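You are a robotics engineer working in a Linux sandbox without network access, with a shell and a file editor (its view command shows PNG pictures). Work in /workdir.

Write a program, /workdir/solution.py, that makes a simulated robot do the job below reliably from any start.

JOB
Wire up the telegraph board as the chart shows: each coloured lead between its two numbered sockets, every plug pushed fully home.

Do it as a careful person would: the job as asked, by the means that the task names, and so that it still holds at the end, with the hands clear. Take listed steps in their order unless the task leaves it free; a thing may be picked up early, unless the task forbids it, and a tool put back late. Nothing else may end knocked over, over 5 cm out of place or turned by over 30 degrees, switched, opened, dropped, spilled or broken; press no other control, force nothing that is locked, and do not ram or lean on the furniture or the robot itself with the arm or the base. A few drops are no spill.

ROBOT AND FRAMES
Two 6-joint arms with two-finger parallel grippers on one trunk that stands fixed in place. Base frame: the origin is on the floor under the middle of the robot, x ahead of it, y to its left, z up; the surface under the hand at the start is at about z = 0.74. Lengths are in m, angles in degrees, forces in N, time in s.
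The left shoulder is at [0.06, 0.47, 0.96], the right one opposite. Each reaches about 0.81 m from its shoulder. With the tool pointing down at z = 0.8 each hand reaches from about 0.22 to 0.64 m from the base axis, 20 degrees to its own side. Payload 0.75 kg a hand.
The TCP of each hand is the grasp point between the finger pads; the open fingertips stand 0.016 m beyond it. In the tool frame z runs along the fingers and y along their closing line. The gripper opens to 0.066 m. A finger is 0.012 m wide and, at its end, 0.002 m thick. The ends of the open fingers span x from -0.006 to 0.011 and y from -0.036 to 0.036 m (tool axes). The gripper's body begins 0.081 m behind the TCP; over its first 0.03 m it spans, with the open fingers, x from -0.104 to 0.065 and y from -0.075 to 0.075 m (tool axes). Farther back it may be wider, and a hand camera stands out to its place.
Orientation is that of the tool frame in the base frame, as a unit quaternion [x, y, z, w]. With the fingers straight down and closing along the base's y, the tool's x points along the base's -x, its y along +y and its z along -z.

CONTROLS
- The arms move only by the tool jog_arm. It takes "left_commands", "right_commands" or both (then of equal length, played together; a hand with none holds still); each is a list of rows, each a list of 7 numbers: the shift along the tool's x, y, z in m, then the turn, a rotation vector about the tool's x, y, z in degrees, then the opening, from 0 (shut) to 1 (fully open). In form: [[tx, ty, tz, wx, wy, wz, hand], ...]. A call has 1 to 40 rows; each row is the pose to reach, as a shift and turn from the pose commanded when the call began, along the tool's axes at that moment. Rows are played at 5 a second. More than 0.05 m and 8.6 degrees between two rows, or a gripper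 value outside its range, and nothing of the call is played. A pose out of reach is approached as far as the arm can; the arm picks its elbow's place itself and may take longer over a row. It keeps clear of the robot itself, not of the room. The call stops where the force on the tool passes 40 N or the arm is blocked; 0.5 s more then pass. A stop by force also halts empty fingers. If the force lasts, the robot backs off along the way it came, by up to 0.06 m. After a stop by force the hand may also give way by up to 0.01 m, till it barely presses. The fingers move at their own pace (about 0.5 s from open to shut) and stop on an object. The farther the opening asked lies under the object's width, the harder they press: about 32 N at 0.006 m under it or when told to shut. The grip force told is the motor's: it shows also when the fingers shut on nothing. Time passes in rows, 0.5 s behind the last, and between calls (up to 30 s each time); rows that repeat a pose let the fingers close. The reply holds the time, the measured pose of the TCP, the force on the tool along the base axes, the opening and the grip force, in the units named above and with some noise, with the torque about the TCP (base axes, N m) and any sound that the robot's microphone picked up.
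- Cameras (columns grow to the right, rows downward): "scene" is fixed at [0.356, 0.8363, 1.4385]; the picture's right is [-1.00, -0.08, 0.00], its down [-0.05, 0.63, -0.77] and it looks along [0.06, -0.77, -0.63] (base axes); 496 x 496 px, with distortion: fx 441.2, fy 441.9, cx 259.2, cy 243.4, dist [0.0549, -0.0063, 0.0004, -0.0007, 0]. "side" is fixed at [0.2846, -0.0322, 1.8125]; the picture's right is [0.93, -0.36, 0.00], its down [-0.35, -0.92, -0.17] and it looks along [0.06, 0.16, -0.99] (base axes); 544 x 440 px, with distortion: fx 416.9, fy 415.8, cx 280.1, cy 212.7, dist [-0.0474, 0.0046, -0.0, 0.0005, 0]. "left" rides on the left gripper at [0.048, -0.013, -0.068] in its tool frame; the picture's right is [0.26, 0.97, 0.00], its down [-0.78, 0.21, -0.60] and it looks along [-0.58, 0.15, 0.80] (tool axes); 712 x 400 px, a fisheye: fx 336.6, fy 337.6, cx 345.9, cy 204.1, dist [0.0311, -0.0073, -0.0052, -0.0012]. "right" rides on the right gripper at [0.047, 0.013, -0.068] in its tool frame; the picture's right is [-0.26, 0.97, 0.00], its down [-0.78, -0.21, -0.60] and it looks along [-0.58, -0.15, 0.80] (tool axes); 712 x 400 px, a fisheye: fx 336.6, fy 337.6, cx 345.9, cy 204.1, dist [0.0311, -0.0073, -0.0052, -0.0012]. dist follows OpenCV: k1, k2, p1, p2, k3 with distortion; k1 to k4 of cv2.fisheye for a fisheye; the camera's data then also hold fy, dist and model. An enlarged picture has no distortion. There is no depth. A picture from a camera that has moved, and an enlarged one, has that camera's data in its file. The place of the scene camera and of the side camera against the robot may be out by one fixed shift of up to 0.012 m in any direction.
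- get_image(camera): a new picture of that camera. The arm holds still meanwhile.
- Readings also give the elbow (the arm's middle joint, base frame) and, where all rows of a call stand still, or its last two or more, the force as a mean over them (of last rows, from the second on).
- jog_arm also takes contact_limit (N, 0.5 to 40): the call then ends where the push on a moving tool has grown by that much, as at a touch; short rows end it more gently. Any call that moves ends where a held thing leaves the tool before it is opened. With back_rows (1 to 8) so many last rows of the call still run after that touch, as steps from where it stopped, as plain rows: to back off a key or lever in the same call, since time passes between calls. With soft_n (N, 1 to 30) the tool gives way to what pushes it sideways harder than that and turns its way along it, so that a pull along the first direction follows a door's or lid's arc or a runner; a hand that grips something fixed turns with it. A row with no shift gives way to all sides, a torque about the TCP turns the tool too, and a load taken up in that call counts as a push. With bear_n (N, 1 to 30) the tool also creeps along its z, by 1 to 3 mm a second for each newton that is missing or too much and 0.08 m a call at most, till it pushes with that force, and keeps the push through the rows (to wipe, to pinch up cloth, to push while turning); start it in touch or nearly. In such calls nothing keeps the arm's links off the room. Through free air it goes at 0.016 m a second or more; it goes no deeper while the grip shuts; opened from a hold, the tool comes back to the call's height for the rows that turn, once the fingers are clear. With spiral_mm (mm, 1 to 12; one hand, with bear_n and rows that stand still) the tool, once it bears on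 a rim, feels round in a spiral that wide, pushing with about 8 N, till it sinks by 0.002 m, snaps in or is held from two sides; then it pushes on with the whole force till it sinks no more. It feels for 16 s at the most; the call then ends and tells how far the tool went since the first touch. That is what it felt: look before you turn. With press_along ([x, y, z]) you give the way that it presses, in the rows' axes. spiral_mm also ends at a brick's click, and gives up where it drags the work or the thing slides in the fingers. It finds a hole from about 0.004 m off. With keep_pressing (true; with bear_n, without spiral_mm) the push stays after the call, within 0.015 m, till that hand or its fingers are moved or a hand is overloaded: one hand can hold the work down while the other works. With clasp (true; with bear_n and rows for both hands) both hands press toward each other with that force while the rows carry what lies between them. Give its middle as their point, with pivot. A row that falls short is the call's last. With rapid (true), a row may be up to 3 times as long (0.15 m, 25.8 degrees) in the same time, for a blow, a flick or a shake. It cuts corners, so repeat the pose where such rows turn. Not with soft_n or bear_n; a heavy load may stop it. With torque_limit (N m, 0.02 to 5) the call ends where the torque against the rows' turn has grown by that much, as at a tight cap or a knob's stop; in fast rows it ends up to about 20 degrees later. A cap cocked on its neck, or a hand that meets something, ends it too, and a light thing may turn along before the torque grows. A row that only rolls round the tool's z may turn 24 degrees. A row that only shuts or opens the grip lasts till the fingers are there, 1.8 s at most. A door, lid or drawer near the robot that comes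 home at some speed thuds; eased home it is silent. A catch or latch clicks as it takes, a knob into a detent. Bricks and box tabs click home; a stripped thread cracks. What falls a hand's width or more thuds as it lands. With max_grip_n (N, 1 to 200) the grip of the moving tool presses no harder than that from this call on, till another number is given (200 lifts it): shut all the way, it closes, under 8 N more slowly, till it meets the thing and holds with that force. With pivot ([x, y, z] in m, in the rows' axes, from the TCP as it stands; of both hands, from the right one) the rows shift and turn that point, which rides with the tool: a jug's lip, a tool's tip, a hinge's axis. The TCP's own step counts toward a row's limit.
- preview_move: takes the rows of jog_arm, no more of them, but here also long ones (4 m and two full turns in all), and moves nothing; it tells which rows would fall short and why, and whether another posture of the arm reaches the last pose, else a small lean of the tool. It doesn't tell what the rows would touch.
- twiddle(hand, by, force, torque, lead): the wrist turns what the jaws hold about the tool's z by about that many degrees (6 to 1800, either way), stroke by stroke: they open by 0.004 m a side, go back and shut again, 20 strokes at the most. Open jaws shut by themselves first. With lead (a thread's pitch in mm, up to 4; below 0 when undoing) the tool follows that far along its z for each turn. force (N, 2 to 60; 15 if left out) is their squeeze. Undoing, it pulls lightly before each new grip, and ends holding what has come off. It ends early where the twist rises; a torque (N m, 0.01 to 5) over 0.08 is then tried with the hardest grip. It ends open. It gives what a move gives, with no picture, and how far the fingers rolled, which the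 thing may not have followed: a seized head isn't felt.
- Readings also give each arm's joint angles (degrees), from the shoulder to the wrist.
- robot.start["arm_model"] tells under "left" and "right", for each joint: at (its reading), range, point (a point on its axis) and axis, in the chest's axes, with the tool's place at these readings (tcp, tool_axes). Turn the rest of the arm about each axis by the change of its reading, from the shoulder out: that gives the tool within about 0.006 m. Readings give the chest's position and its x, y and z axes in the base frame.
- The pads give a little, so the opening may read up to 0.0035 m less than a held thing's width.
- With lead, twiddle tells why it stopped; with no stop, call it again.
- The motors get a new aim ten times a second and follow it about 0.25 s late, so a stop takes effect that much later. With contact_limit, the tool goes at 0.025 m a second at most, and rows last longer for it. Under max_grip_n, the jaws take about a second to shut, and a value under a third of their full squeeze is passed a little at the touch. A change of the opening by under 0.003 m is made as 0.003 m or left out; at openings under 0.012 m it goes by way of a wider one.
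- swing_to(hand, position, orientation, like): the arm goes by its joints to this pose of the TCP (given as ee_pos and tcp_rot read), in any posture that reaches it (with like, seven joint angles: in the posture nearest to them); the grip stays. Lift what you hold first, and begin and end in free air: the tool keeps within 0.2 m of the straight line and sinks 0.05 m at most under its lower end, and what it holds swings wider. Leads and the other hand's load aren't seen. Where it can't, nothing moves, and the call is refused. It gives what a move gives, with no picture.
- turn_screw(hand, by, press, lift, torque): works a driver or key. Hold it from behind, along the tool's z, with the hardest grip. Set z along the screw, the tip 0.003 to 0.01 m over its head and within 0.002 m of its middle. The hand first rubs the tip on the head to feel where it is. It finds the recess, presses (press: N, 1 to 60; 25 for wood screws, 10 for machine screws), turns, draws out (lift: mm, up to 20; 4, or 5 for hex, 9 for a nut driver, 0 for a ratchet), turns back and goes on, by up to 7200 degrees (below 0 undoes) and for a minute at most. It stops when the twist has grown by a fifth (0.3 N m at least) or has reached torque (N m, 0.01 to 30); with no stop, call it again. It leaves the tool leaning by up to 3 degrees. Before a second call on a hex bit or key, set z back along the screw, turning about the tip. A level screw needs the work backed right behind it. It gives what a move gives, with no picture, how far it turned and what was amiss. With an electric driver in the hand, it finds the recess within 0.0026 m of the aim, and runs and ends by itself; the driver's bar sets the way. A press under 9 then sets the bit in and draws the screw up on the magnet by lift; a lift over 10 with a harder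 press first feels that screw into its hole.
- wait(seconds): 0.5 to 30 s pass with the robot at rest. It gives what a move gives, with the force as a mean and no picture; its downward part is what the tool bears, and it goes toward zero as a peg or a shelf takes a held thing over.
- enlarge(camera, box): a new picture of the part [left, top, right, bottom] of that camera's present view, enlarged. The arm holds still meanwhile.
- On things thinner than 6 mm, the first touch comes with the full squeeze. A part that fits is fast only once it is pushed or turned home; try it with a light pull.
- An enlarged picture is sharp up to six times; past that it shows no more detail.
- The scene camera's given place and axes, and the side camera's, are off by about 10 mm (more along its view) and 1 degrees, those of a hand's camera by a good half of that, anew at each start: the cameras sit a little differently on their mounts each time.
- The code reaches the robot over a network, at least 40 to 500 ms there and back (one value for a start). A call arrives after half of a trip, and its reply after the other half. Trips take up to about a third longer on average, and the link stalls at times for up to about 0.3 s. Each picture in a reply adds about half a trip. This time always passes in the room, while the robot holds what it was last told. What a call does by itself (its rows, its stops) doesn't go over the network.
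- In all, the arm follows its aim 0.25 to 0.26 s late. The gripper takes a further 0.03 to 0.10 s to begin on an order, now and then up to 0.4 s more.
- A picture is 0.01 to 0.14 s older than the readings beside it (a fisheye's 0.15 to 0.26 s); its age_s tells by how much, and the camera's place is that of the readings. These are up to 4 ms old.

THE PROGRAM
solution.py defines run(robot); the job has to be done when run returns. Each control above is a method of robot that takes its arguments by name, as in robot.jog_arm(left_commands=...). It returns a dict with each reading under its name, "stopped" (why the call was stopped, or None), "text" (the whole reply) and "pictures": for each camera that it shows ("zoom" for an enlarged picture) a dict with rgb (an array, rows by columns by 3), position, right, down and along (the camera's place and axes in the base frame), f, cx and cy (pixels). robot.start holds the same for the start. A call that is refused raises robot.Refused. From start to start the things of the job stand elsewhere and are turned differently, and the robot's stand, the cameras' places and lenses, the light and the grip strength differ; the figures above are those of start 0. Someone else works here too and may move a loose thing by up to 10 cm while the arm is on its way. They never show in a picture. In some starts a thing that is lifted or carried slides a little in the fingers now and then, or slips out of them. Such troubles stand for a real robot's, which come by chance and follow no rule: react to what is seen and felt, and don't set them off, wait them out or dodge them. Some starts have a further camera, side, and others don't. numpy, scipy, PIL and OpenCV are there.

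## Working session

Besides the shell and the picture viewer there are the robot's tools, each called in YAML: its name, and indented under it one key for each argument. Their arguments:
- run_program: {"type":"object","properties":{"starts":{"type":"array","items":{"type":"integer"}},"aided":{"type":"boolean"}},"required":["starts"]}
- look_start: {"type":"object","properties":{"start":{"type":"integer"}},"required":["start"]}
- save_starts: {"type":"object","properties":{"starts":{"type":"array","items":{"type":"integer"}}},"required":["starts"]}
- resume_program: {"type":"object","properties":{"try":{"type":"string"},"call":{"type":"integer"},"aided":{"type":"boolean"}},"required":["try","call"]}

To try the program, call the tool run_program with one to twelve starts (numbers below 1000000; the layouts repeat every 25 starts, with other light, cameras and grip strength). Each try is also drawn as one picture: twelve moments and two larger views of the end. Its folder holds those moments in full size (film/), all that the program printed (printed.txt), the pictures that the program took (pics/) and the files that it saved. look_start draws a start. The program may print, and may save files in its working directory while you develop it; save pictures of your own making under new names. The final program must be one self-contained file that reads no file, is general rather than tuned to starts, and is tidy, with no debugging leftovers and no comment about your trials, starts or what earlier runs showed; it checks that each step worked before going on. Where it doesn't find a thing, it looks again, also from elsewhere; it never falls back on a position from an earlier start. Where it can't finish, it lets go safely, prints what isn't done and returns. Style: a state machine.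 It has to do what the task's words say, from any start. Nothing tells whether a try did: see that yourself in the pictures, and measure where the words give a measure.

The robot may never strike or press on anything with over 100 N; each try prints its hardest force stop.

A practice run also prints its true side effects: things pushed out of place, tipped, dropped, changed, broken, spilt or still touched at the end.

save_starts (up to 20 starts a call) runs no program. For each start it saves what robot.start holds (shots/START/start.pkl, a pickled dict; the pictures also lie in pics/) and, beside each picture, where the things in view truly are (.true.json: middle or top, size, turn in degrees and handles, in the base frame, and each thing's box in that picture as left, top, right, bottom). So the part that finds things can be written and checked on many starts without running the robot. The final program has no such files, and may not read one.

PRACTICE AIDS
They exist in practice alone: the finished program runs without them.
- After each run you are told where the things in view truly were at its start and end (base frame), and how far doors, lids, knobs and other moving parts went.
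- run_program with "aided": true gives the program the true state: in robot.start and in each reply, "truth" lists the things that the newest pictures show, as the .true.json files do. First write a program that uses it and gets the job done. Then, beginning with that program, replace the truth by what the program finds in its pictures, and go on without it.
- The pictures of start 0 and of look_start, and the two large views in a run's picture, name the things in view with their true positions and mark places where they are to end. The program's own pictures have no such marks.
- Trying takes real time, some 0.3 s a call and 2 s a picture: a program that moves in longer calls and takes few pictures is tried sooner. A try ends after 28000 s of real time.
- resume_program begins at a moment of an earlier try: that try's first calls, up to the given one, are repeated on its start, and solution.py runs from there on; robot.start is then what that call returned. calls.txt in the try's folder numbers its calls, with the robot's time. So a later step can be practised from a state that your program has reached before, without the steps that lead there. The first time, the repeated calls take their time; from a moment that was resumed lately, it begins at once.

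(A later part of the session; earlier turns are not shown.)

```bash
cd /workdir && cat src/g_job.py | head -520
```

```text
# ---------------------------------------------------------------- the job

LEAD_ORDER = ("white", "green", "blue", "yellow", "red")
MOST_SETBACKS = 14
MOST_FORCE = 36  # N, just under the robot's own stop
# What is tried, one after the other, whenever a pin stops in its socket: the force in N, and how far
# the plug is rocked to the side and up.
EFFORTS = ((9, 0, 0), (14, 0, 0), (18, 0, 0), (20, 0, 1.5), (20, 0, -1.5), (20, 1.5, 0), (20, -1.5, 0),
           (25, 0, 0), (30, 0, 1), (30, 0, -1), (30, 0, 0))

Seat = namedtuple("Seat", "plan socket outlook")  # outlook: a pose of the hand that shows the plug


class Job:
    """The state machine. Each state is a method that returns the next state, or None at the end."""

    def __init__(self, robot):
        self.link = Link(robot)
        self.arms = [Arm(self.link, hand) for hand in HANDS]
        self.board = Board(self.arms)
        self.table = Table(self.board)
        self.planner = Planner(self.board, self.table)
        self.arm = None  # the arm at work; the other one is parked
        self.wiring = []  # each socket's colour
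        self.seated = {}  # a Seat for each socket that has a plug in it
        self.home = set()  # those of them whose plug is pushed fully home
        self.colour = self.plan = self.held = self.socket = None
        self.uppermost = None  # the lead that was last drawn free and laid on top of the others
        self.setbacks = Counter()  # for each lead
        self.failures = Counter()  # of the pinches on the plug at hand
        self.inspections = 0

    def run(self):
        state = self.calibrate
        while state:
            try:
                state = state()
            except Trouble as trouble:
                print(f"{state.__name__}: {trouble}")
                self.setbacks[self.colour] += 1
                if state == self.finish:
                    break
                state = self.finish if self.setbacks[self.colour] > MOST_SETBACKS + 3 else self.recover
        self.report()

    # states

    def calibrate(self):
        """Find the board, and fit each arm and its camera to views of the sockets and the fingers."""
        for arm in self.arms:
            if arm in self.board.finger_maps:
                continue
            self.use(arm)
            arm.opening = 1.0
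            views = [self.first_sight(arm)]
            for depth, y, z, heading, tilt, lean in (
                    (0.17, 0.10, 0.90, -25, 30, 10), (0.10, 0.06, 0.83, 20, 35, 0), (0.09, 0.18, 0.84, -30, 12, -15),
                    (0.18, 0.22, 0.86, -5, 30, 15), (0.10, 0.30, 0.84, -40, 22, 0), (0.09, 0.27, 0.86, 15, 20, 15),
                    (0.14, 0.15, 0.95, -60, 15, 0), (0.14, 0.12, 0.88, 45, 20, -10), (0.06, 0.17, 0.81, 0, 22, 0)):
                pose = Pose([self.board.face.p[0] - depth, arm.side * (y - 0.03) + 0.03, z],
                            attitude(self.board.heading + arm.side * heading, tilt, arm.side * lean))
                if arm.ease(pose) > 0 and self.board.clearance(pose, FULL_OPENING) > 0.012:
                    arm.move(pose, pause=2)
                    views.append(arm.look())
                    if self.board.note_sockets(views[-1]):
                        self.board.fit()
            self.board.note_fingers(views)
            if self.board.fit() > 2:
                self.board.forget()
                raise Trouble("the views of the board do not agree")
        return self.study_chart

    def study_chart(self):
        for arm in sorted(self.arms, key=lambda arm: arm is not self.arm):
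            for y, sight, distance in itertools.product((0.05, -0.03, 0.12), (0.02, 0.0), (0.5, 0.58)):
                plane = self.board.face @ Pose([0.26, y, 0.12], np.eye(3))
                pose = self.planner.vantage(arm, plane.p, distance, (55, 45, 35), PAD_END + [sight, 0, 0])
                if pose:
                    self.use(arm).opening = 1.0
                    arm.move(pose, pause=2)
                    self.wiring = read_chart(arm.look(), plane)
                    if self.wiring:
                        return self.choose_lead
        raise Trouble("the chart could not be read")

    def choose_lead(self):
        """Take the leads in their order, but leave one that gives much trouble for later."""
        for self.colour in sorted(LEAD_ORDER, key=lambda colour: self.setbacks[colour] // 5):
            if self.free_sockets() and self.setbacks[self.colour] <= MOST_SETBACKS:
                return self.find_plug
        self.colour = None
        return self.inspect

    def find_plug(self):
        """Look for a loose plug of the lead, where one was seen last and then everywhere, and plan its way."""
        for place in self.search_places():
            plugs = self.look_at(place)
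            if not plugs:
                continue
            self.plan = self.make_plan(plugs)
            if self.plan and self.plan.spot:
                self.look_at(self.plan.spot.outward(PLUG_MIDDLE), self.plan.grip.arm)
                self.plan = self.make_plan(plugs)
            if self.plan:
                return self.pick_up
        raise Trouble(f"no {self.colour} plug was found within reach")

    def pick_up(self):
        grip = self.plan.grip
        arm, plug = self.use(grip.arm), self.plan.plug
        arm.opening = VIEW_WIDTH / FULL_OPENING
        for _ in range(3):
            tool = grasp_pose(grip, plug)
            if self.planner.grip_cost(grip, plug) == np.inf:
                raise Trouble("the plug does not lie as planned")
            arm.move(drawn_back(tool, HOVER + 0.03), drawn_back(tool, HOVER), pause=1)
            middle = plug.outward(PLUG_MIDDLE)
            plugs = self.survey(arm.look_closely(middle, 0.1), middle, 0.06)
            if not plugs:
                raise Trouble("the plug is not under the hand")
            plug = min(plugs, key=lambda other: np.linalg.norm(other.outward(PLUG_MIDDLE) - middle))
            wanted = grasp_pose(grip, plug)
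            if (np.linalg.norm(drawn_back(wanted, HOVER).p - arm.pose.p) < 0.012
                    and angle_between(wanted.R[:, 1], arm.pose.R[:, 1]) < 5):
                break
        else:
            raise Trouble("the hand does not get in line with the plug")
        grip = self.planner.best_pinch(grip, plug, self.failures)
        self.plan = self.plan._replace(grip=grip, plug=plug)
        if grip.pinch.part != "body":
            self.plan = self.plan_lay_down(plug)
        self.failures[grip.pinch.part] += 1
        arm.opening = grip.pinch.opening / FULL_OPENING
        self.lower(grasp_pose(grip, plug))
        self.grasp(plug)
        self.lift()
        if grip.pinch.part == "body" and under_cord(*self.measure_hold(), self.colour) and self.setbacks[self.colour] % 5 < 3:
            raise Trouble("another cord is caught on the plug")
        self.failures.clear()
        return self.draw_free if self.buried() else self.lay_down if self.plan.spot else self.insert

    def draw_free(self):
        """Raise the lead until it hangs clear of all others, then lay its other end down on top of them."""
        arm, plan = self.arm, self.plan
        goal = plan.spot.p if plan.spot else self.board.socket(plan.socket).p
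        other = next(index for index in self.free_sockets() if index != plan.socket)
        rise, descent = self.planner.airing(arm, plan.plug, goal, other)
        for pose in rise:
            arm.move(pose, step=0.02)
            self.check_hold()
        arm.move(descent[0], step=0.02, pause=5)
        arm.move(*descent[1:], step=0.015)
        self.uppermost = self.colour
        self.table.last_seen[self.colour] = [self.board.face.outward(
            [-0.14, self.board.face.inward(descent[1].p)[1], PLUG_RADIUS - SOCKET_HEIGHT])]
        return self.lay_down if plan.spot else self.insert

    def lay_down(self):
        arm, tool = self.arm, grasp_pose(self.plan.grip, self.plan.spot)
        arm.move(tool.shifted(UP * (CARRY_HEIGHT - PLUG_RADIUS)))
        self.lower(tool, 0.025)
        self.let_go()
        self.table.last_seen[self.colour].insert(0, self.plan.spot.outward(PLUG_MIDDLE))
        self.setbacks[self.colour] += 0.5
        return self.choose_lead

    def insert(self):
        """Bring the plug before its socket, measure both in one picture and push; if it jams, aim anew."""
        arm, index = self.arm, self.plan.socket
        self.socket, lean = self.board.socket(index), self.planner.approach(arm, self.held, index)[1]
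        gap = PIN_LENGTH + STANDOFF
        arm.move(socket_pose(self.socket, self.held, lean, gap + 0.027, CARRY_HEIGHT - SOCKET_HEIGHT))
        for y, z in ((0, 0), (0, 0), (0, 1.5), (0, -1.5), (1.5, 0), (-1.5, 0), (0, 3), (0, -3)):
            for _ in range(3):
                way_in = [socket_pose(self.socket, self.held, lean, gap + more) for more in (0.018, 0)]
                arm.move(*way_in, step=0.012, pause=1)
                arm.settle(way_in[-1], 0.004)
                view, plug = self.measure_hold()
                self.socket = fit_ring(view, self.socket, plug.outward(PLUG_HULL)) or self.socket
                plug = self.socket.inverse() @ arm.pose @ self.held
                if angle_between(plug.R[:, 0], [1, 0, 0]) < 4 and np.linalg.norm(plug.outward(PIN_TIP)[1:]) < 0.006:
                    break
            if self.board.clearance(socket_pose(self.socket, self.held, lean, 0.006), arm.width) < 0.001:
                raise Trouble("the plug is held too near its pin")
            if self.push(np.array([0, y, z]) / 1000):
                self.seated[index] = Seat(self.plan, self.socket, drawn_back(arm.pose, HOVER))
                self.let_go()
                return self.confirm
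        raise Trouble(f"the pin does not find socket {index + 1}")

    def confirm(self):
        """Check that the plug is home, by its snap and in a picture; if it is not, take it again and push on."""
        arm, index = self.arm, self.plan.socket
        held = usual_hold(self.plan.grip.tilt)
        for attempt in range(5):
            plug = self.plug_in(index)
            gap = -plug.p[0] if plug else 0.0 if index in self.home else 0.004
            if gap < (0.003 if index in self.home else 0.001 if attempt > 1 else -np.inf):
                self.home.add(index)
                return self.choose_lead
            self.home.discard(index)
            tool = socket_pose(self.socket, held, self.planner.approach(arm, held, index)[1], gap + 0.003)
            arm.opening = GRASP_WIDTH / FULL_OPENING
            arm.move(drawn_back(tool, HOVER))
            self.lower(tool)
            arm.set_fingers(0)
            if arm.width < 0.008:
                del self.seated[index]
                raise Trouble(f"the plug has left socket {index + 1}")
            self.held = squeezed(arm.pose.inverse() @ self.socket @ (plug or Pose([-gap, 0, 0], np.eye(3))))
            self.push(ZERO)
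            self.let_go()
        raise Trouble(f"the plug does not go home in socket {index + 1}")

    def inspect(self):
        """Look at every plug once more, as the later leads may have pulled at it."""
        self.inspections += 1
        for index in sorted(self.seated, key=lambda index: (self.seated[index].plan.grip.arm is not self.arm, index)):
            self.plan, self.socket, outlook = self.seated[index]
            self.use(self.plan.grip.arm).opening = VIEW_WIDTH / FULL_OPENING
            self.arm.move(self.arm.pose.shifted(0.02 * UP), outlook.shifted(0.02 * UP), outlook, pause=1)
            plug = self.plug_in(index)
            if plug.p[0] < -0.003 if plug else self.link.sounds["pop"]:
                self.home.discard(index)
            if index not in self.home and self.inspections <= 6:
                self.colour = self.wiring[index]
                return self.confirm
        return self.finish

    def recover(self):
        """Get the hand clear, and put down what it still holds."""
        arm = self.arm
        if self.holding():
            arm.relax()
            if (arm.pose @ self.held).p[2] > self.board.table + 0.02:
                arm.move(arm.pose.shifted(-0.02 * self.board.face.R[:, 0]), step=0.01)
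            self.lift()
            self.plan = self.plan_lay_down(arm.pose @ self.held)
            return self.lay_down
        if arm:
            self.let_go()
        if len(self.board.finger_maps) < 2 or not self.wiring:
            return self.calibrate if self.setbacks[None] < 3 else self.finish
        return self.choose_lead

    def finish(self):
        if self.held:
            self.let_go()
        self.use(None)

    def report(self):
        if not self.wiring:
            print("Not done: no lead is wired, as the board or the chart was not found.")
        for index, colour in enumerate(self.wiring or []):
            if index not in self.home:
                print(f"Not done: the {colour} plug is not home in socket {index + 1}.")

    # looking

    def first_sight(self, arm):
        """Look for the row of sockets from afar, from one place after another."""
        for x, z, heading, tilt in ((0.32, 0.97, 0, 32), (0.32, 0.97, 8, 24), (0.30, 1.0, -8, 38),
                                    (0.27, 1.02, 15, 30), (0.27, 1.02, -15, 22), (0.27, 0.94, 0, 42)):
            pose = Pose([x, 0.04 + 0.08 * arm.side, z], attitude(heading, tilt))
            if arm.ease(pose) > 0:
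                arm.move(pose, pause=2)
                view = arm.look()
                arm.grey = table_grey(view)
                if self.board.note_sockets(view):
                    self.board.fit()
                    return view
        raise Trouble(f"the {arm.hand} camera does not find the board")

    def free_sockets(self):
        return [index for index, colour in enumerate(self.wiring) if colour == self.colour and index not in self.seated]

    def anchor(self):
        """Where the cord leaves the lead's seated plug, if one is seated."""
        return next((self.board.socket(index).outward(PLUG_TAIL)
                     for index in self.seated if self.wiring[index] == self.colour), None)

    def buried(self):
        """Whether the lead is loose at both ends and may still lie under another or be hooked round it."""
        return self.uppermost != self.colour and self.anchor() is None

    def search_places(self):
        anchor = self.anchor()
        known = list(self.table.last_seen[self.colour])
        grid = [self.board.face.outward([x, y, PLUG_RADIUS - SOCKET_HEIGHT])
                for x in (-0.1, -0.19) for y in np.arange(-0.42, 0.43, 0.105)]
        if anchor is not None:
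            known = [anchor + capped(place - anchor, CORD_LENGTH) for place in known]
            grid = [place for place in grid if np.linalg.norm(place - anchor) < CORD_LENGTH + 0.08]
        start = known[0] if known else self.arm.pose.p
        pending = known + sorted(grid, key=lambda place: np.linalg.norm(place - start) - place[0])
        visited = []
        while pending:
            visited.append(pending.pop(0))
            yield visited[-1]
            pending = [place for place in self.table.last_seen[self.colour] + pending
                       if all(np.linalg.norm(place - other) > 0.04 for other in visited)]

    def look_at(self, place, arm=None):
        """Survey the table around a place; returns the lead's loose plugs there."""
        arm = arm or max(self.arms, key=lambda arm: arm.side * place[1] + 0.1 * (arm is self.arm))
        pose = self.planner.vantage(arm, place, 0.25)
        if not pose:
            return []
        self.use(arm).opening = 1.0
        arm.move(pose, pause=1)
        return self.survey(arm.look(), place, 0.18)

    def survey(self, view, place, radius):
        colours = {colour for index, colour in enumerate(self.wiring) if index not in self.seated}
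        return self.table.survey(view, place, radius, colours, self.seated)[self.colour]

    def make_plan(self, plugs):
        """Choose a plug and its way. The left plug goes to the left socket, so that the cord makes no loop."""
        plans = []
        for plug in plugs:
            sockets, middle, crossing = self.free_sockets(), plug.outward(PLUG_MIDDLE), 0.0
            partners = [place for place in self.table.last_seen[self.colour] if np.linalg.norm(place - middle) > 0.01]
            if partners and len(sockets) > 1 and not self.buried():
                side = np.sign(middle[1] - partners[0][1])
                sockets = sockets[:1] if side > 0 else sockets[1:]
                crossing = 40 * max(0.0, side * (partners[0] - self.board.socket(sockets[0]).p)[1] + 0.03)
            plan = self.planner.direct(plug, sockets)
            plans.append((crossing + self.planner.clutter_cost(plug) + (plan.cost if plan else 5), plug, sockets, plan))
        for _, plug, sockets, plan in sorted(plans, key=lambda entry: entry[0]):
            plan = plan or self.planner.relay(plug, sockets, self.anchor())
            if plan:
                return plan
        return None

    def plan_lay_down(self, plug):
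        """Keep the grip, and find a free spot for the plug; failing that, it goes back to where it lay."""
        return (self.planner.relay(plug, self.free_sockets(), self.anchor(), [(0.0, self.plan.grip)])
                or self.plan._replace(spot=self.plan.plug))

    def measure_hold(self):
        """Measure the plug in the fingers, where it may have slid; returns the view and the plug in it."""
        arm, fits = self.arm, []
        self.check_hold()
        view = arm.look_closely((arm.pose @ self.held).outward(0.2 * PIN_TIP), 0.085)

        def between_pads(plug):
            now = view.tool.inverse() @ plug
            shift = now.outward(GRIP_POINT) - expected.outward(GRIP_POINT)
            return [*(shift / [0.002, 0.0003, 0.002]), *(expected.R.T @ now.R[:, 0])[1:] / [0.01, 0.05]]

        for slide in (0, 0.005, -0.005, 0.01, -0.01, 0.015):
            expected = self.held @ Pose([slide, 0, 0], np.eye(3))
            fits.append(fit_plug(view, view.tool @ expected, self.colour, between_pads))
            if fits[-1][1] > 0.86:
                break
        plug, agreement = max(fits, key=lambda fit: fit[1])
        if agreement < 0.66:
            raise Trouble("the plug does not sit in the fingers as it should")
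        self.held = squeezed(view.tool.inverse() @ plug)
        return view, plug

    def plug_in(self, index):
        """Look at a socket; returns its plug in the socket's frame, or None if the picture shows none."""
        view = self.arm.look_closely(self.socket.outward(PLUG_MIDDLE), 0.085)
        socket = self.socket = fit_ring(view, self.socket, self.socket.outward(PLUG_HULL)) or self.socket

        def in_socket(plug):
            return [*socket.inward(plug.p)[1:] / 0.0001, *(socket.R.T @ plug.R[:, 0])[1:] / 0.03]

        fits = [fit_plug(view, socket @ Pose([-gap, 0, 0], np.eye(3)), self.wiring[index], in_socket)
                for gap in (0, 0.005, 0.01)]
        plug, agreement = max(fits, key=lambda fit: fit[1])
        return socket.inverse() @ plug if agreement > 0.62 else None

    # moving

    def use(self, arm):
        """Make an arm the one at work, and park the other."""
        for other in self.arms:
            if other is not arm and self.arm in (other, None):
                here = other.pose
                other.move(here.shifted(UP * max(0.0, 0.86 - here.p[2])),
                           Pose([0.33, other.side * 0.45, 1.0], attitude(0, 0)))
        self.arm = arm
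        return arm

    def lower(self, tool, leeway=0.0045):
        """Go along the fingers to a pose, in small steps at the end, and stop at a touch."""
        arm, way, goal = self.arm, tool.R[:, 2], tool.outward(PAD_END)
        arm.move(drawn_back(tool, 0.028), drawn_back(tool, 0.018), step=0.015)
        miss, idle, waits = goal - arm.pose.outward(PAD_END), arm.force[2], 0
        for _ in range(11):
            left = way @ miss
            if left < 0.0007 or idle - arm.force[2] > (3 if left < 0.003 else 7):
                break
            step = min(left, 0.006)
            if 0.012 < left < 0.02 and np.linalg.norm(miss - left * way) > 0.0017 and waits < 3:
                step, waits = 0.0007, waits + 1
            arm.creep(PAD_END, goal, way, step)
            miss = goal - arm.pose.outward(PAD_END)
            if left < 0.002 and way @ miss > 0.7 * left:
                break
        if idle - arm.force[2] > 2.5:
            arm.relax()
        if way @ miss > leeway:
            raise Trouble("something is in the fingers' way")

    def grasp(self, plug):
        """Shut the fingers on a plug. If they catch a cord beside it too, shut them again higher up."""
        arm = self.arm
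        arm.set_fingers(0)
        if arm.width > 0.0126:
            arm.set_fingers(0.021)
            arm.settle(arm.pose.shifted(0.0035 * UP), 0.001)
            arm.set_fingers(0)
        if arm.width > 0.013 or arm.width < 0.0095 and self.plan.grip.pinch.part == "body":
            raise Trouble(f"the fingers shut to {1000 * arm.width:.1f} mm, which is not a plug")
        self.held = squeezed(arm.pose.inverse() @ plug)

    def holding(self):
        return self.held is not None and (self.arm.width > 0.008 or self.plan.grip.pinch.part != "body")

    def check_hold(self):
        if not self.holding():
            raise Trouble("the plug has left the fingers")

    def lift(self):
        """Draw the held plug's pin out from under any cord, then raise it, without stretching its own cord."""
        arm, anchor, plug = self.arm, self.anchor(), self.arm.pose @ self.held
        tail = plug.outward(PLUG_TAIL)
        goal = self.board.face.inward(tail - 0.02 * plug.R[:, 0])
        goal = self.board.face.outward([min(goal[0], -0.09), goal[1], CARRY_HEIGHT - SOCKET_HEIGHT])
        if anchor is not None:
            goal = anchor + capped(goal - anchor, CORD_LENGTH - 0.04)
        path = [arm.pose.shifted(shift) for shift in (0.004 * UP, 0.008 * UP - 0.018 * plug.R[:, 0], goal - tail)]
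        if min(map(arm.ease, path)) < 0 or self.board.clearance(path[1], arm.width) < 0.004:
            path = [arm.pose.shifted(UP * (goal - tail)[2])]
        arm.move(*path, step=0.02)
        self.check_hold()

    def push(self, aim):
        """Steer the pin into the socket and press it home; False if it jams outside."""
        arm, socket, way, tip = self.arm, self.socket, self.socket.R[:, 0], self.held.outward(PIN_TIP)

        def place():
            return socket.inward(arm.pose.outward(tip)) - aim

        def turn(side=0.0, up=0.0):
            miss = np.cross(arm.pose.R @ self.held.R[:, 0], socket.R @ [1, np.radians(side), np.radians(up)])
            return 0.8 * capped(miss, 0.05) * (np.linalg.norm(miss) > np.radians(0.4))

        idle, waits, snaps = arm.force, 0, self.link.sounds["snap"]
        for _ in range(20):
            depth, *aside = place()
            if depth < -0.003:
                idle = arm.force
            if depth > 0.004 or way @ (arm.force - idle) > 3.5:
                break
            step = np.clip(-0.4 * depth, 0.003, 0.006)
            if -0.006 < depth < -0.0015 and np.linalg.norm(aside) > (0.0008 if waits < 4 else 0.002):
                if waits == 7:
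                    raise Trouble("something pulls the plug aside")
                step, waits = 0.0007 * (waits < 3), waits + 1
            arm.creep(tip, socket.outward(aim), way, step, turn() * (depth < -0.007))
        effort = 0
        try:
            for _ in range(20):
                force, *rock = EFFORTS[effort]
                before = place()[0]
                arm.press(self.held.p, idle + min(force, MOST_FORCE - way @ idle) * way, turn(*rock))
                depth, *aside = place()
                effort += depth - before < 0.0015
                if (self.link.sounds["snap"] > snaps or effort >= (len(EFFORTS) if depth > 0.0045 else 3)
                        or depth > PIN_LENGTH + 0.004 or np.linalg.norm(aside) > 0.005
                        or self.board.clearance(arm.pose, arm.width) < 0.0005):
                    break
            if self.link.sounds["snap"] > snaps and self.board.clearance(arm.pose, arm.width) > 0.003:
                arm.press(self.held.p, idle + min(max(force, 15), MOST_FORCE - way @ idle) * way, turn())
            arm.relax()
        except Trouble:
            self.check_hold()
        if self.link.sounds["snap"] > snaps:
            self.home.add(self.plan.socket)
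        return self.plan.socket in self.home or place()[0] > 0.0045

    def let_go(self):
        arm = self.arm
        if arm.opening == 0:
            arm.set_fingers(0.026)
        self.held = None
        arm.move(drawn_back(arm.pose, HOVER), step=0.015, pause=1)


def run(robot):
    Job(robot).run()
```

```bash
cd /workdir && cat src/d_plug.py src/f_plan.py
```

```text
# ---------------------------------------------------------------- plugs

# A plug's frame has its origin in the middle of the body's front face and its x along the pin.
PLUG_RADIUS, PIN_LENGTH, CORD_LENGTH = 0.0067, 0.0133, 0.33
PLUG_PROFILE = [(0.0, 0.005), (-0.0024, PLUG_RADIUS), (-0.0268, PLUG_RADIUS), (-0.0308, 0.0043)]
PLUG_MIDDLE, PIN_TIP, PLUG_TAIL = (np.array([x, 0.0, 0.0]) for x in (-0.015, PIN_LENGTH, -0.039))
PLUG_SKIN = np.array([(s, r * np.cos(a), r * np.sin(a)) for s, r in PLUG_PROFILE
                      for a in np.linspace(0, 2 * np.pi, 64, endpoint=False)])
PLUG_HULL = np.vstack([PLUG_SKIN[::4], PIN_TIP, PLUG_TAIL])
SLEEVE = np.vstack([PLUG_SKIN[-64::4] * [1, 0.9, 0.9], PLUG_SKIN[-64::4] * [1.3, 0.7, 0.7]])  # round the cord's end
TINTS = {"red": (0.66, 0.18, 0.16), "yellow": (0.51, 0.40, 0.09), "green": (0.20, 0.55, 0.25),
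         "blue": (0.19, 0.28, 0.53), "white": (0.35, 0.33, 0.32)}


def pitched(degrees, back):
    """The change of a lying plug's pose that lifts one end (the cord's, if positive) and moves it back."""
    R = about([0, 1, 0], degrees)
    return Pose(PLUG_MIDDLE - R @ PLUG_MIDDLE + [-back, 0, 0.012 * abs(R[2, 0])], R)


def near_body(plug, points, along, aside):
    """Whether points lie within these distances of a lying plug's middle."""
    return (np.abs(plug.inward(points) - PLUG_MIDDLE)[..., :2] < [along, aside]).all(-1)


def tint_of(ratio):
    return (ratio + 0.04) / (ratio.sum(-1, keepdims=True) + 0.12) - 1 / 3


def likeness(ratio, colour):
    """From 0 to 1, how much colours, given relative to a neutral grey, look like a lead's."""
    tint = tint_of(ratio)
    strength = np.linalg.norm(tint, axis=-1)
    if colour == "white":
        return ramp(strength, 0.09, 0.06) * ramp(ratio.mean(-1), 0.45, 0.7)
    own = np.array(TINTS[colour]) - 1 / 3
    along = tint @ unit(own)
    return ramp(along / np.linalg.norm(own), 0.2, 0.6) * ramp(along / (strength + 1e-6), 0.88, 0.95)


def outline(view, plug):
    """Points on the body's outline in the plug's frame, with their pixels and outward normals."""
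    pixels = view.project(plug.outward(PLUG_SKIN))
    hull = cv2.convexHull(pixels.astype(np.float32), returnPoints=False)[:, 0]
    points, normals = [], []
    for a, b in zip(hull, np.roll(hull, -1)):
        count = int(np.linalg.norm(PLUG_SKIN[b] - PLUG_SKIN[a]) / 0.0009) + 1
        dx, dy = unit(pixels[b] - pixels[a])
        normal = np.array([dy, -dx]) * np.sign(np.array([dy, -dx]) @ (pixels[a] - pixels.mean(0)))
        for part in (np.arange(count) + 0.5) / count:
            points.append(PLUG_SKIN[a] + part * (PLUG_SKIN[b] - PLUG_SKIN[a]))
            normals.append(normal)
    points = np.array(points)
    return points, view.project(plug.outward(points)), np.array(normals)


Edges = namedtuple("Edges", "points normals pixels strength usable")


def find_edges(view, plug, colour, reach):
    """For each point of a plug's outline, the best edge within reach of it."""
    points, pixels, normals = outline(view, plug)
    middle = plug.outward(PLUG_MIDDLE)
    aside = unit(np.cross(middle - view.camera.p, view.camera.R[:, 0]))
    scale = np.linalg.norm(view.project(middle + 0.001 * aside) - view.project(middle)) / 0.001
    pitch = max(0.5, 0.00008 * scale)
    count = int(max(reach * scale / pitch, 3))
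    steps = np.arange(-count - 6, count + 7) * pitch
    tangents = 2 * pitch * normals[:, ::-1] * [1, -1]
    lines = pixels[:, None] + steps[None, :, None] * normals[:, None]
    colours = np.mean([view.sample(lines + k * tangents[:, None]) for k in (-1, 0, 1)], 0)
    like = likeness(colours / view.arm.grey, colour)
    contrast = np.linalg.norm(colours[:, 8:-4] - colours[:, 4:-8], axis=-1)
    if colour == "white":
        worth = np.minimum(contrast, 12 + 0.15 * contrast) * like[:, :-12]
    else:
        bright = colours.sum(-1) + 1
        goes_on = like[:, 12:] * ramp(bright[:, 12:] / bright[:, :-12], 0.7, 0.9)
        worth = np.minimum(contrast, 25 + 0.15 * contrast) * like[:, :-12] * (1 - 0.9 * goes_on)
    worth[:, 1:-1] *= (contrast[:, 1:-1] >= contrast[:, :-2]) & (contrast[:, 1:-1] > contrast[:, 2:])
    best = 1 + (worth * (1 - 0.3 * np.linspace(-1, 1, worth.shape[1]) ** 2))[:, 1:-1].argmax(1)
    rows = np.arange(len(best))
    offset = steps[best + 6] + pitch * peak_offset(*(contrast[rows, best + k] for k in (-1, 0, 1)))
    usable = view.shows(plug.outward(points), 0.006) & ~view.behind(plug.outward(SLEEVE), plug.outward(points), 0)
    strength = ramp(worth[rows, best], 3, 15) * usable
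    return Edges(points, normals / scale, pixels + offset[:, None] * normals, strength, usable)


def fit_plug(view, plug, colour, prior):
    """Fit a plug to its outline in a view. Returns it, and the share of the outline that agrees."""
    def changed(v):
        turn = spin([0, *v[3:]])
        return plug @ Pose(v[:3] + PLUG_MIDDLE - turn @ PLUG_MIDDLE, turn)

    def gaps(pose):
        return ((view.project(pose.outward(edges.points)) - edges.pixels) * edges.normals).sum(1)

    def misses(v):
        return np.r_[weights * gaps(changed(v)) / 0.0005, prior(changed(v)), v / [0.01, 0.01, 0.01, 0.5, 0.5]]

    for reach in (0.004, 0.003, 0.002, 0.001, 0.0006):
        edges = find_edges(view, plug, colour, reach)
        weights, v = edges.strength, np.zeros(5)
        for _ in range(3):
            v = least_squares(misses, v, x_scale=[0.001, 0.001, 0.001, 0.05, 0.05], max_nfev=3).x
            weights = edges.strength / (1 + (gaps(changed(v)) / (0.2 * reach)) ** 2) ** 0.75
        plug = changed(v)
    agree = (np.abs(gaps(plug)) < 0.0004) & (edges.strength > 0.2)
    return plug, agree.sum() / max(edges.usable.sum(), 0.4 * len(agree))


def under_cord(view, plug, colour):
    """Whether another lead's cord runs over a plug."""
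    top = plug.outward(np.stack(np.meshgrid(np.linspace(-0.022, 0, 23), np.linspace(-0.004, 0.004, 9), 0.004), -1)[:, :, 0])
    ratio, seen = view.sample(view.project(top)) / view.arm.grey, view.shows(top)
    return any((likeness(ratio, other) * seen).mean() > 0.08 for other in TINTS if other != colour)


# ---------------------------------------------------------------- the table

def plug_templates(cell, half):
    """For each heading, weights that score a lying plug's body, its free rim and its cord's end."""
    u, v = np.mgrid[-half:half + 1, -half:half + 1] * cell
    templates = {}
    for heading in range(-180, 180, 10):
        c, s, _ = level(heading)
        along, aside = u * c + v * s + PLUG_MIDDLE[0], np.abs(v * c - u * s)

        def zone(back, front, width):
            return (along > back) & (along < front) & (aside < width)

        rim = zone(-0.042, 0.012, 0.013) & ~zone(-0.035, 0.005, 0.009) & ~zone(-1, -0.03, 0.005)
        zones = zone(-0.029, -0.002, 0.0048), rim, zone(-0.045, -0.033, 0.002), zone(0.004, 0.016, 0.002)
        templates[heading] = sum(weight * z / z.sum() for weight, z in zip((1, -0.6, 0.3, -0.3), zones))
    return templates


class Table:
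    """What the hand cameras have seen of the table in front of the board."""

    CELL, HALF = 0.001, 34
    CORNER, SIZE = np.array([0.2, -0.45, 0.0]), (420, 1100)

    def __init__(self, board):
        self.board = board
        self.templates = plug_templates(self.CELL, self.HALF)
        self.clutter = np.full(self.SIZE, 0.2, np.float32)
        self.last_seen = {colour: [] for colour in TINTS}
        self.plugs = []  # all loose plugs of the newest survey

    def cells(self, points):
        return np.moveaxis((points - self.CORNER)[..., :2] / self.CELL, -1, 0)

    def clutter_at(self, points):
        return ndimage.map_coordinates(self.clutter, self.cells(points), order=1, cval=1.0)

    def overhead(self, view, window, height, seated):
        """A window of the table as from above: its points, their colours and which of them are seen."""
        i, j = np.mgrid[window]
        points = self.CORNER + np.stack([i * self.CELL, j * self.CELL, 0 * i + self.board.table + height], -1)
        seen = view.shows(points, 0.02) & (self.board.face.inward(points)[..., 0] < -0.006)
        for index in seated:
            seen &= ~view.behind(self.board.socket(index).outward(PLUG_HULL), points, 0.02)
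        rgb = view.sample(view.project(points))
        if seen.sum() < 500:
            return points, np.ones_like(rgb), np.zeros_like(seen)
        grey = np.median(rgb[seen], 0)
        filled = np.where(seen[..., None], rgb, grey).astype(np.uint8)
        background = cv2.resize(cv2.medianBlur(filled[::3, ::3].copy(), 17), seen.shape[::-1])
        return points, rgb / np.maximum(background, 1), seen

    def survey(self, view, around, radius, colours, seated):
        """Note the clutter around a point, and return the loose plugs there: {colour: [pose]}."""
        view.arm.grey = table_grey(view)
        middle = self.cells(around)
        window = tuple(slice(max(0, int(m - radius / self.CELL)), min(size, int(m + radius / self.CELL)))
                       for m, size in zip(middle, self.SIZE))
        _, ratio, seen = self.overhead(view, window, 0.002, seated)
        busy = np.maximum(ramp(np.linalg.norm(tint_of(ratio), axis=-1), 0.04, 0.09), ramp(ratio.mean(-1), 1.1, 1.2))
        self.clutter[window][seen] = busy[seen]
        points, ratio, seen = self.overhead(view, window, PLUG_RADIUS, seated)
        found, self.plugs = {}, []
        for colour in colours:
            like = likeness(ratio, colour) * seen
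            if colour == "white":
                like *= ramp(ratio.mean(-1), 1.02, 1.15)
            plugs = self.refine(view, self.candidates(points, like), colour)
            self.plugs += plugs
            found[colour] = [plug for plug in plugs
                             if view.shows(plug.outward(np.linspace(1.15 * PLUG_TAIL, PIN_TIP, 7))).all()]
            places = [plug.outward(PLUG_MIDDLE) for plug in plugs]
            self.last_seen[colour] = places + [
                old for old in self.last_seen[colour]
                if (np.abs(old - around).max() > radius - 0.03 or not view.shows(old, 0.1))
                and all(np.linalg.norm(old - place) > 0.02 for place in places)]
        return found

    def candidates(self, points, like):
        """Rough poses of the plugs in a map of likeness."""
        like = like.astype(np.float32)
        thick = cv2.blur(like, (7, 7)) > 0.72
        if not thick.any():
            return []
        i, j = np.nonzero(thick)
        part = np.s_[max(i.min() - self.HALF, 0):i.max() + self.HALF, max(j.min() - self.HALF, 0):j.max() + self.HALF]
        scores = np.array([cv2.filter2D(like[part], -1, template, borderType=cv2.BORDER_CONSTANT)
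                           for template in self.templates.values()])
        score, poses = scores.max(0) * thick[part], []
        while score.max() > 0.62 and len(poses) < 4:
            cell = np.unravel_index(score.argmax(), score.shape)
            R = about(UP, list(self.templates)[scores[:, cell[0], cell[1]].argmax()])
            poses.append(Pose(points[part][cell] - R @ PLUG_MIDDLE, R))
            score[near_body(poses[-1], points[part], 0.028, 0.009)] = 0
        return poses

    def refine(self, view, guesses, colour):
        """The exact poses of those lying plugs that the picture bears out."""
        def lying(plug):
            return [(plug.outward(PLUG_MIDDLE)[2] - self.board.table - PLUG_RADIUS) / 0.001, plug.R[2, 0] / 0.015]

        def propped(plug):
            height = plug.outward(PLUG_MIDDLE)[2] - self.board.table - PLUG_RADIUS
            return [(height - 0.012 * abs(plug.R[2, 0])) / 0.002, plug.R[2, 0] / 0.15]

        def fit(guess):
            flat = fit_plug(view, guess, colour, lying)
            if flat[1] > 0.78 or not close:
                return flat
            tilted = max((fit_plug(view, guess @ pitched(pitch, back), colour, propped)
                          for pitch in (15, -12) for back in (0, 0.005)), key=lambda fit: fit[1])
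            return tilted if tilted[1] > flat[1] + 0.12 else flat

        plugs, close = [], view.lens.k is None
        for plug, agreement in sorted(map(fit, guesses), key=lambda fit: -fit[1]):
            if (agreement > (0.65 if colour == "white" else 0.52 if close else 0.44)
                    and not any(near_body(other, plug.outward(PLUG_MIDDLE), 0.038, 0.009) for other in plugs)):
                plugs.append(plug)
        return plugs


# ---------------------------------------------------------------- planning

GRASP_WIDTH, VIEW_WIDTH = 0.028, 0.05
GRIP_POINT = np.array([-0.0145, 0.0, 0.0])  # on the plug's axis
PAD_END = np.array([FINGER_MIDDLE, 0.0, FINGER_END])
HOVER, CARRY_HEIGHT, STANDOFF = 0.04, 0.07, 0.02
HANGING_HEIGHT = CORD_LENGTH + 0.11  # of a plug whose whole lead hangs clear of the table
TILTS = (22, 28, 18, 35)

# A pinch is a place along a plug, with the opening that the fingers come down with. A plug that is
# hemmed in is taken by its cord's end or its pin, and only to be laid down in a free spot.
Pinch = namedtuple("Pinch", "part x opening cost")
PINCHES = [Pinch("body", GRIP_POINT[0] - back, opening, 40 * back + 30 * (GRASP_WIDTH - opening))
           for back in (0, 0.003, 0.006, 0.009) for opening in (GRASP_WIDTH, 0.023, 0.019)]
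PINCHES += [Pinch("cord", -0.04, 0.018, 1.2), Pinch("pin", 0.012, 0.014, 1.4)]
# With a turn of 180 the hand faces the plug's cord.
Grip = namedtuple("Grip", "arm tilt lean turn pinch", defaults=[PINCHES[0]])
Plan = namedtuple("Plan", "cost plug grip socket spot")  # to a socket, or else to a spot on the table


def grasp_pose(grip, plug):
    """The tool's pose around a lying plug, with the fingertips just off the table."""
    R = attitude(heading_of(plug.R[:, 0]) + grip.turn, grip.tilt, grip.lean)
    lowest = ((both_fingers(FINGERTIP, grip.pinch.opening) - PAD_END) @ R[2]).min()
    depth = (0.0005 - PLUG_RADIUS - lowest) / R[2, 2]
    return Pose(plug.outward([grip.pinch.x, 0, 0]) + depth * R[:, 2] - R @ PAD_END, R)


def drawn_back(tool, distance):
    return tool.shifted(-distance * tool.R[:, 2])


def squeezed(held):
    """A plug's pose in the tool's frame once the pads have centred it and lined it up."""
    x, y = unit(held.R[:, 0] * [1, 0, 1]), np.array([0.0, 1.0, 0.0])
    R = np.stack([x, y, np.cross(x, y)], 1)
    return Pose(held.outward(GRIP_POINT) * [1, 0, 1] - R @ GRIP_POINT, R)


def usual_hold(tilt):
    plug = Pose(np.zeros(3), np.eye(3))
    return squeezed(grasp_pose(Grip(None, tilt, 0, 0), plug).inverse())


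def socket_pose(socket, held, lean, gap, rise=0.0):
    """The tool's pose that has a held plug in line with a socket, a gap short of home."""
    return socket @ Pose([-gap, 0, rise], about([1, 0, 0], lean)) @ held.inverse()


class Planner:
    """Chooses hands, grips and places by what the arms can reach and what is in the way."""

    def __init__(self, board, table):
        self.board, self.table = board, table
        self.approaches = {}

    def vantage(self, arm, target, distance, tilts=(-5, 5, -15, 15, 25, 35), sight=PAD_END):
        """A pose whose camera sees a target from this distance, in line with a point of the tool."""
        for tilt, heading in itertools.product(tilts, (0, -20, -40, -60)):
            R = attitude(heading * arm.side, tilt)
            pose = Pose(target - R @ (arm.mount.p + distance * unit(sight - arm.mount.p)), R)
            if arm.ease(pose) > 0.3 and self.board.clearance(pose, FULL_OPENING) > 0.02:
                return pose
        return None

    def approach(self, arm, held, index):
        """The cost of bringing a held plug to a socket, and the lean to do it with."""
        options = [(np.inf, 0)]
        for lean in range(-25, 26, 5):
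            poses = [socket_pose(self.board.socket(index), held, lean, *where)
                     for where in ((0, 0), (-0.012, 0), (0.06, 0.033))]
            ease = min(map(arm.ease, poses))
            if ease > 0.1 and self.board.clearance(poses[0], GRASP_WIDTH) > 0.004:
                options.append((3 * (1 - ease) ** 2 + (lean / 20) ** 2, lean))
        return min(options)

    def usual_approach(self, arm, tilt, index):
        if (arm, tilt, index) not in self.approaches:
            self.approaches[arm, tilt, index] = self.approach(arm, usual_hold(tilt), index)
        return self.approaches[arm, tilt, index]

    def grip_cost(self, grip, plug):
        tool = grasp_pose(grip, plug)
        ease = grip.arm.ease(tool)
        if ease < 0.1 or grip.arm.ease(drawn_back(tool, HOVER)) < 0.1:
            return np.inf
        if self.board.clearance(tool, grip.pinch.opening) < 0.004:
            return np.inf
        return 1.5 * (1 - ease) ** 2 + 0.03 * abs(grip.tilt - TILTS[0]) + 0.12 * abs(grip.lean) + grip.turn / 180

    def clutter_cost(self, plug, pinch=PINCHES[0]):
        """How much lies where the fingers would come down and shut beside a plug; other plugs count most."""
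        along, aside = pinch.x + np.linspace(-0.007, 0.007, 8), np.arange(0.0095, pinch.opening / 2 + 0.004, 0.001)
        cost = 0.0
        for side in (-1, 1):
            zone = plug.outward(np.stack(np.meshgrid(along, side * aside, 0), -1))
            cost += np.sort(self.table.clutter_at(zone), axis=None)[-5:].mean()
            cost += 2 * any(near_body(other, zone, 0.016, PLUG_RADIUS).any() for other in self.table.plugs
                            if np.linalg.norm(other.outward(PLUG_MIDDLE) - plug.outward(PLUG_MIDDLE)) > 0.007)
        return cost

    def best_pinch(self, grip, plug, failures):
        """The grip with the pinch that has most room, and has failed least."""
        return min((grip._replace(pinch=pinch) for pinch in PINCHES), key=lambda grip: (
            self.grip_cost(grip, plug) + self.clutter_cost(plug, grip.pinch) + grip.pinch.cost + failures[grip.pinch.part]))

    def aloft(self, arm, x, y, height):
        """A pose from which a held lead hangs down over this place before the board, or as near as the arm gets."""
        R = attitude(-40 * arm.side, 45)
        point = self.board.face.outward([x, y, height - SOCKET_HEIGHT]) + 0.055 * level(-40 * arm.side)
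        poses = (Pose(point + [0, arm.side * more, 0] - R @ PAD_END, R) for more in np.arange(0, 0.4, 0.01))
        return next(pose for pose in poses if arm.ease(pose) > 0.2)

    def airing(self, arm, plug, goal, socket):
        """Poses that draw a lead up until it hangs free, and poses that lay it down from its free end on.

        The free plug is to land in a clear place near its socket, while the held one goes on to a goal.
        """
        start, goal = self.board.face.inward(plug.p)[1], self.board.face.inward(goal)[1]
        bed = np.stack(np.meshgrid(np.arange(-0.16, -0.09, 0.003), np.arange(-0.025, 0.026, 0.003), -SOCKET_HEIGHT), -1)

        def cost(y):
            return (5 * self.table.clutter_at(self.board.face.outward(bed + [0, y, 0])).mean()
                    + 3 * abs(y - SOCKET_ROW[socket]) + 10 * max(0.0, 0.09 - abs(y - goal), abs(y - goal) - 0.2))

        y = min((y for y in np.arange(-0.36, 0.37, 0.01) if arm.side * self.board.face.outward([0, y, 0])[1] > 0), key=cost)
        rise = [self.aloft(arm, -0.15, start, height) for height in (0.2, 0.32, HANGING_HEIGHT)]
        return rise, [self.aloft(arm, x, y + part * (goal - y), height) for x, part, height in (
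            (-0.11, 0, HANGING_HEIGHT), (-0.12, 0, 0.35), (-0.22, 0.15, 0.26), (-0.22, 0.7, 0.16))]

    def direct(self, plug, sockets, leans=(0, -5, 5, -10, 10)):
        """The best plan that takes a plug straight to one of these sockets, or None."""
        plans = []
        for arm, tilt, index in itertools.product(self.board.arms, TILTS, sockets):
            cost = self.usual_approach(arm, tilt, index)[0]
            if cost < np.inf:
                grips = [Grip(arm, tilt, lean, 0) for lean in leans]
                plans += [Plan(cost + self.grip_cost(grip, plug), plug, grip, index, None) for grip in grips]
        return cheapest(plans)

    def relay(self, plug, sockets, anchor, grips=None):
        """The best plan that lays a plug down where it can be taken to one of these sockets, or None."""
        if grips is None:
            grips = itertools.starmap(Grip, itertools.product(
                self.board.arms, (*TILTS, 8), (0, -5, 5, -10, 10, -15, 15), (0, 180)))
            grips = sorted(((self.grip_cost(grip, plug), grip) for grip in grips), key=lambda pair: pair[0])
            grips = [pair for pair in grips if pair[0] < np.inf][:10]
        bed = np.stack(np.meshgrid(np.arange(-0.045, 0.02, 0.003), np.arange(-0.015, 0.016, 0.003), 0), -1)
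        spots = []
        for x, y, heading in itertools.product(np.arange(-0.2, -0.06, 0.02), np.arange(-0.4, 0.41, 0.02), (-30, 0, 30)):
            spot = self.board.face @ Pose([x, y, PLUG_RADIUS - SOCKET_HEIGHT], about(UP, heading))
            if anchor is None or np.linalg.norm(spot.outward(PLUG_TAIL) - anchor) < CORD_LENGTH - 0.06:
                spots.append((2 * self.clutter_cost(spot) + 10 * self.table.clutter_at(spot.outward(bed)).mean()
                              + 3 * np.linalg.norm(spot.p - plug.p) + abs(heading) / 100 + 10 * max(0, -0.15 - x), spot))
        best = None
        for cost, spot in sorted(spots, key=lambda pair: pair[0]):
            if best and cost >= best.cost:
                break
            plan = cheapest(Plan(cost + own + self.grip_cost(grip, spot), plug, grip, None, spot) for own, grip in grips)
            if plan and not (best and plan.cost >= best.cost):
                onward = self.direct(spot, sockets, leans=(0,))
                rest = onward.cost if onward else 12 + 20 * abs(spot.p[1])
                best = cheapest(filter(None, [best, plan._replace(cost=plan.cost + rest)]))
        return best


def cheapest(plans):
    return min((plan for plan in plans if plan.cost < np.inf), key=lambda plan: plan.cost, default=None)
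```

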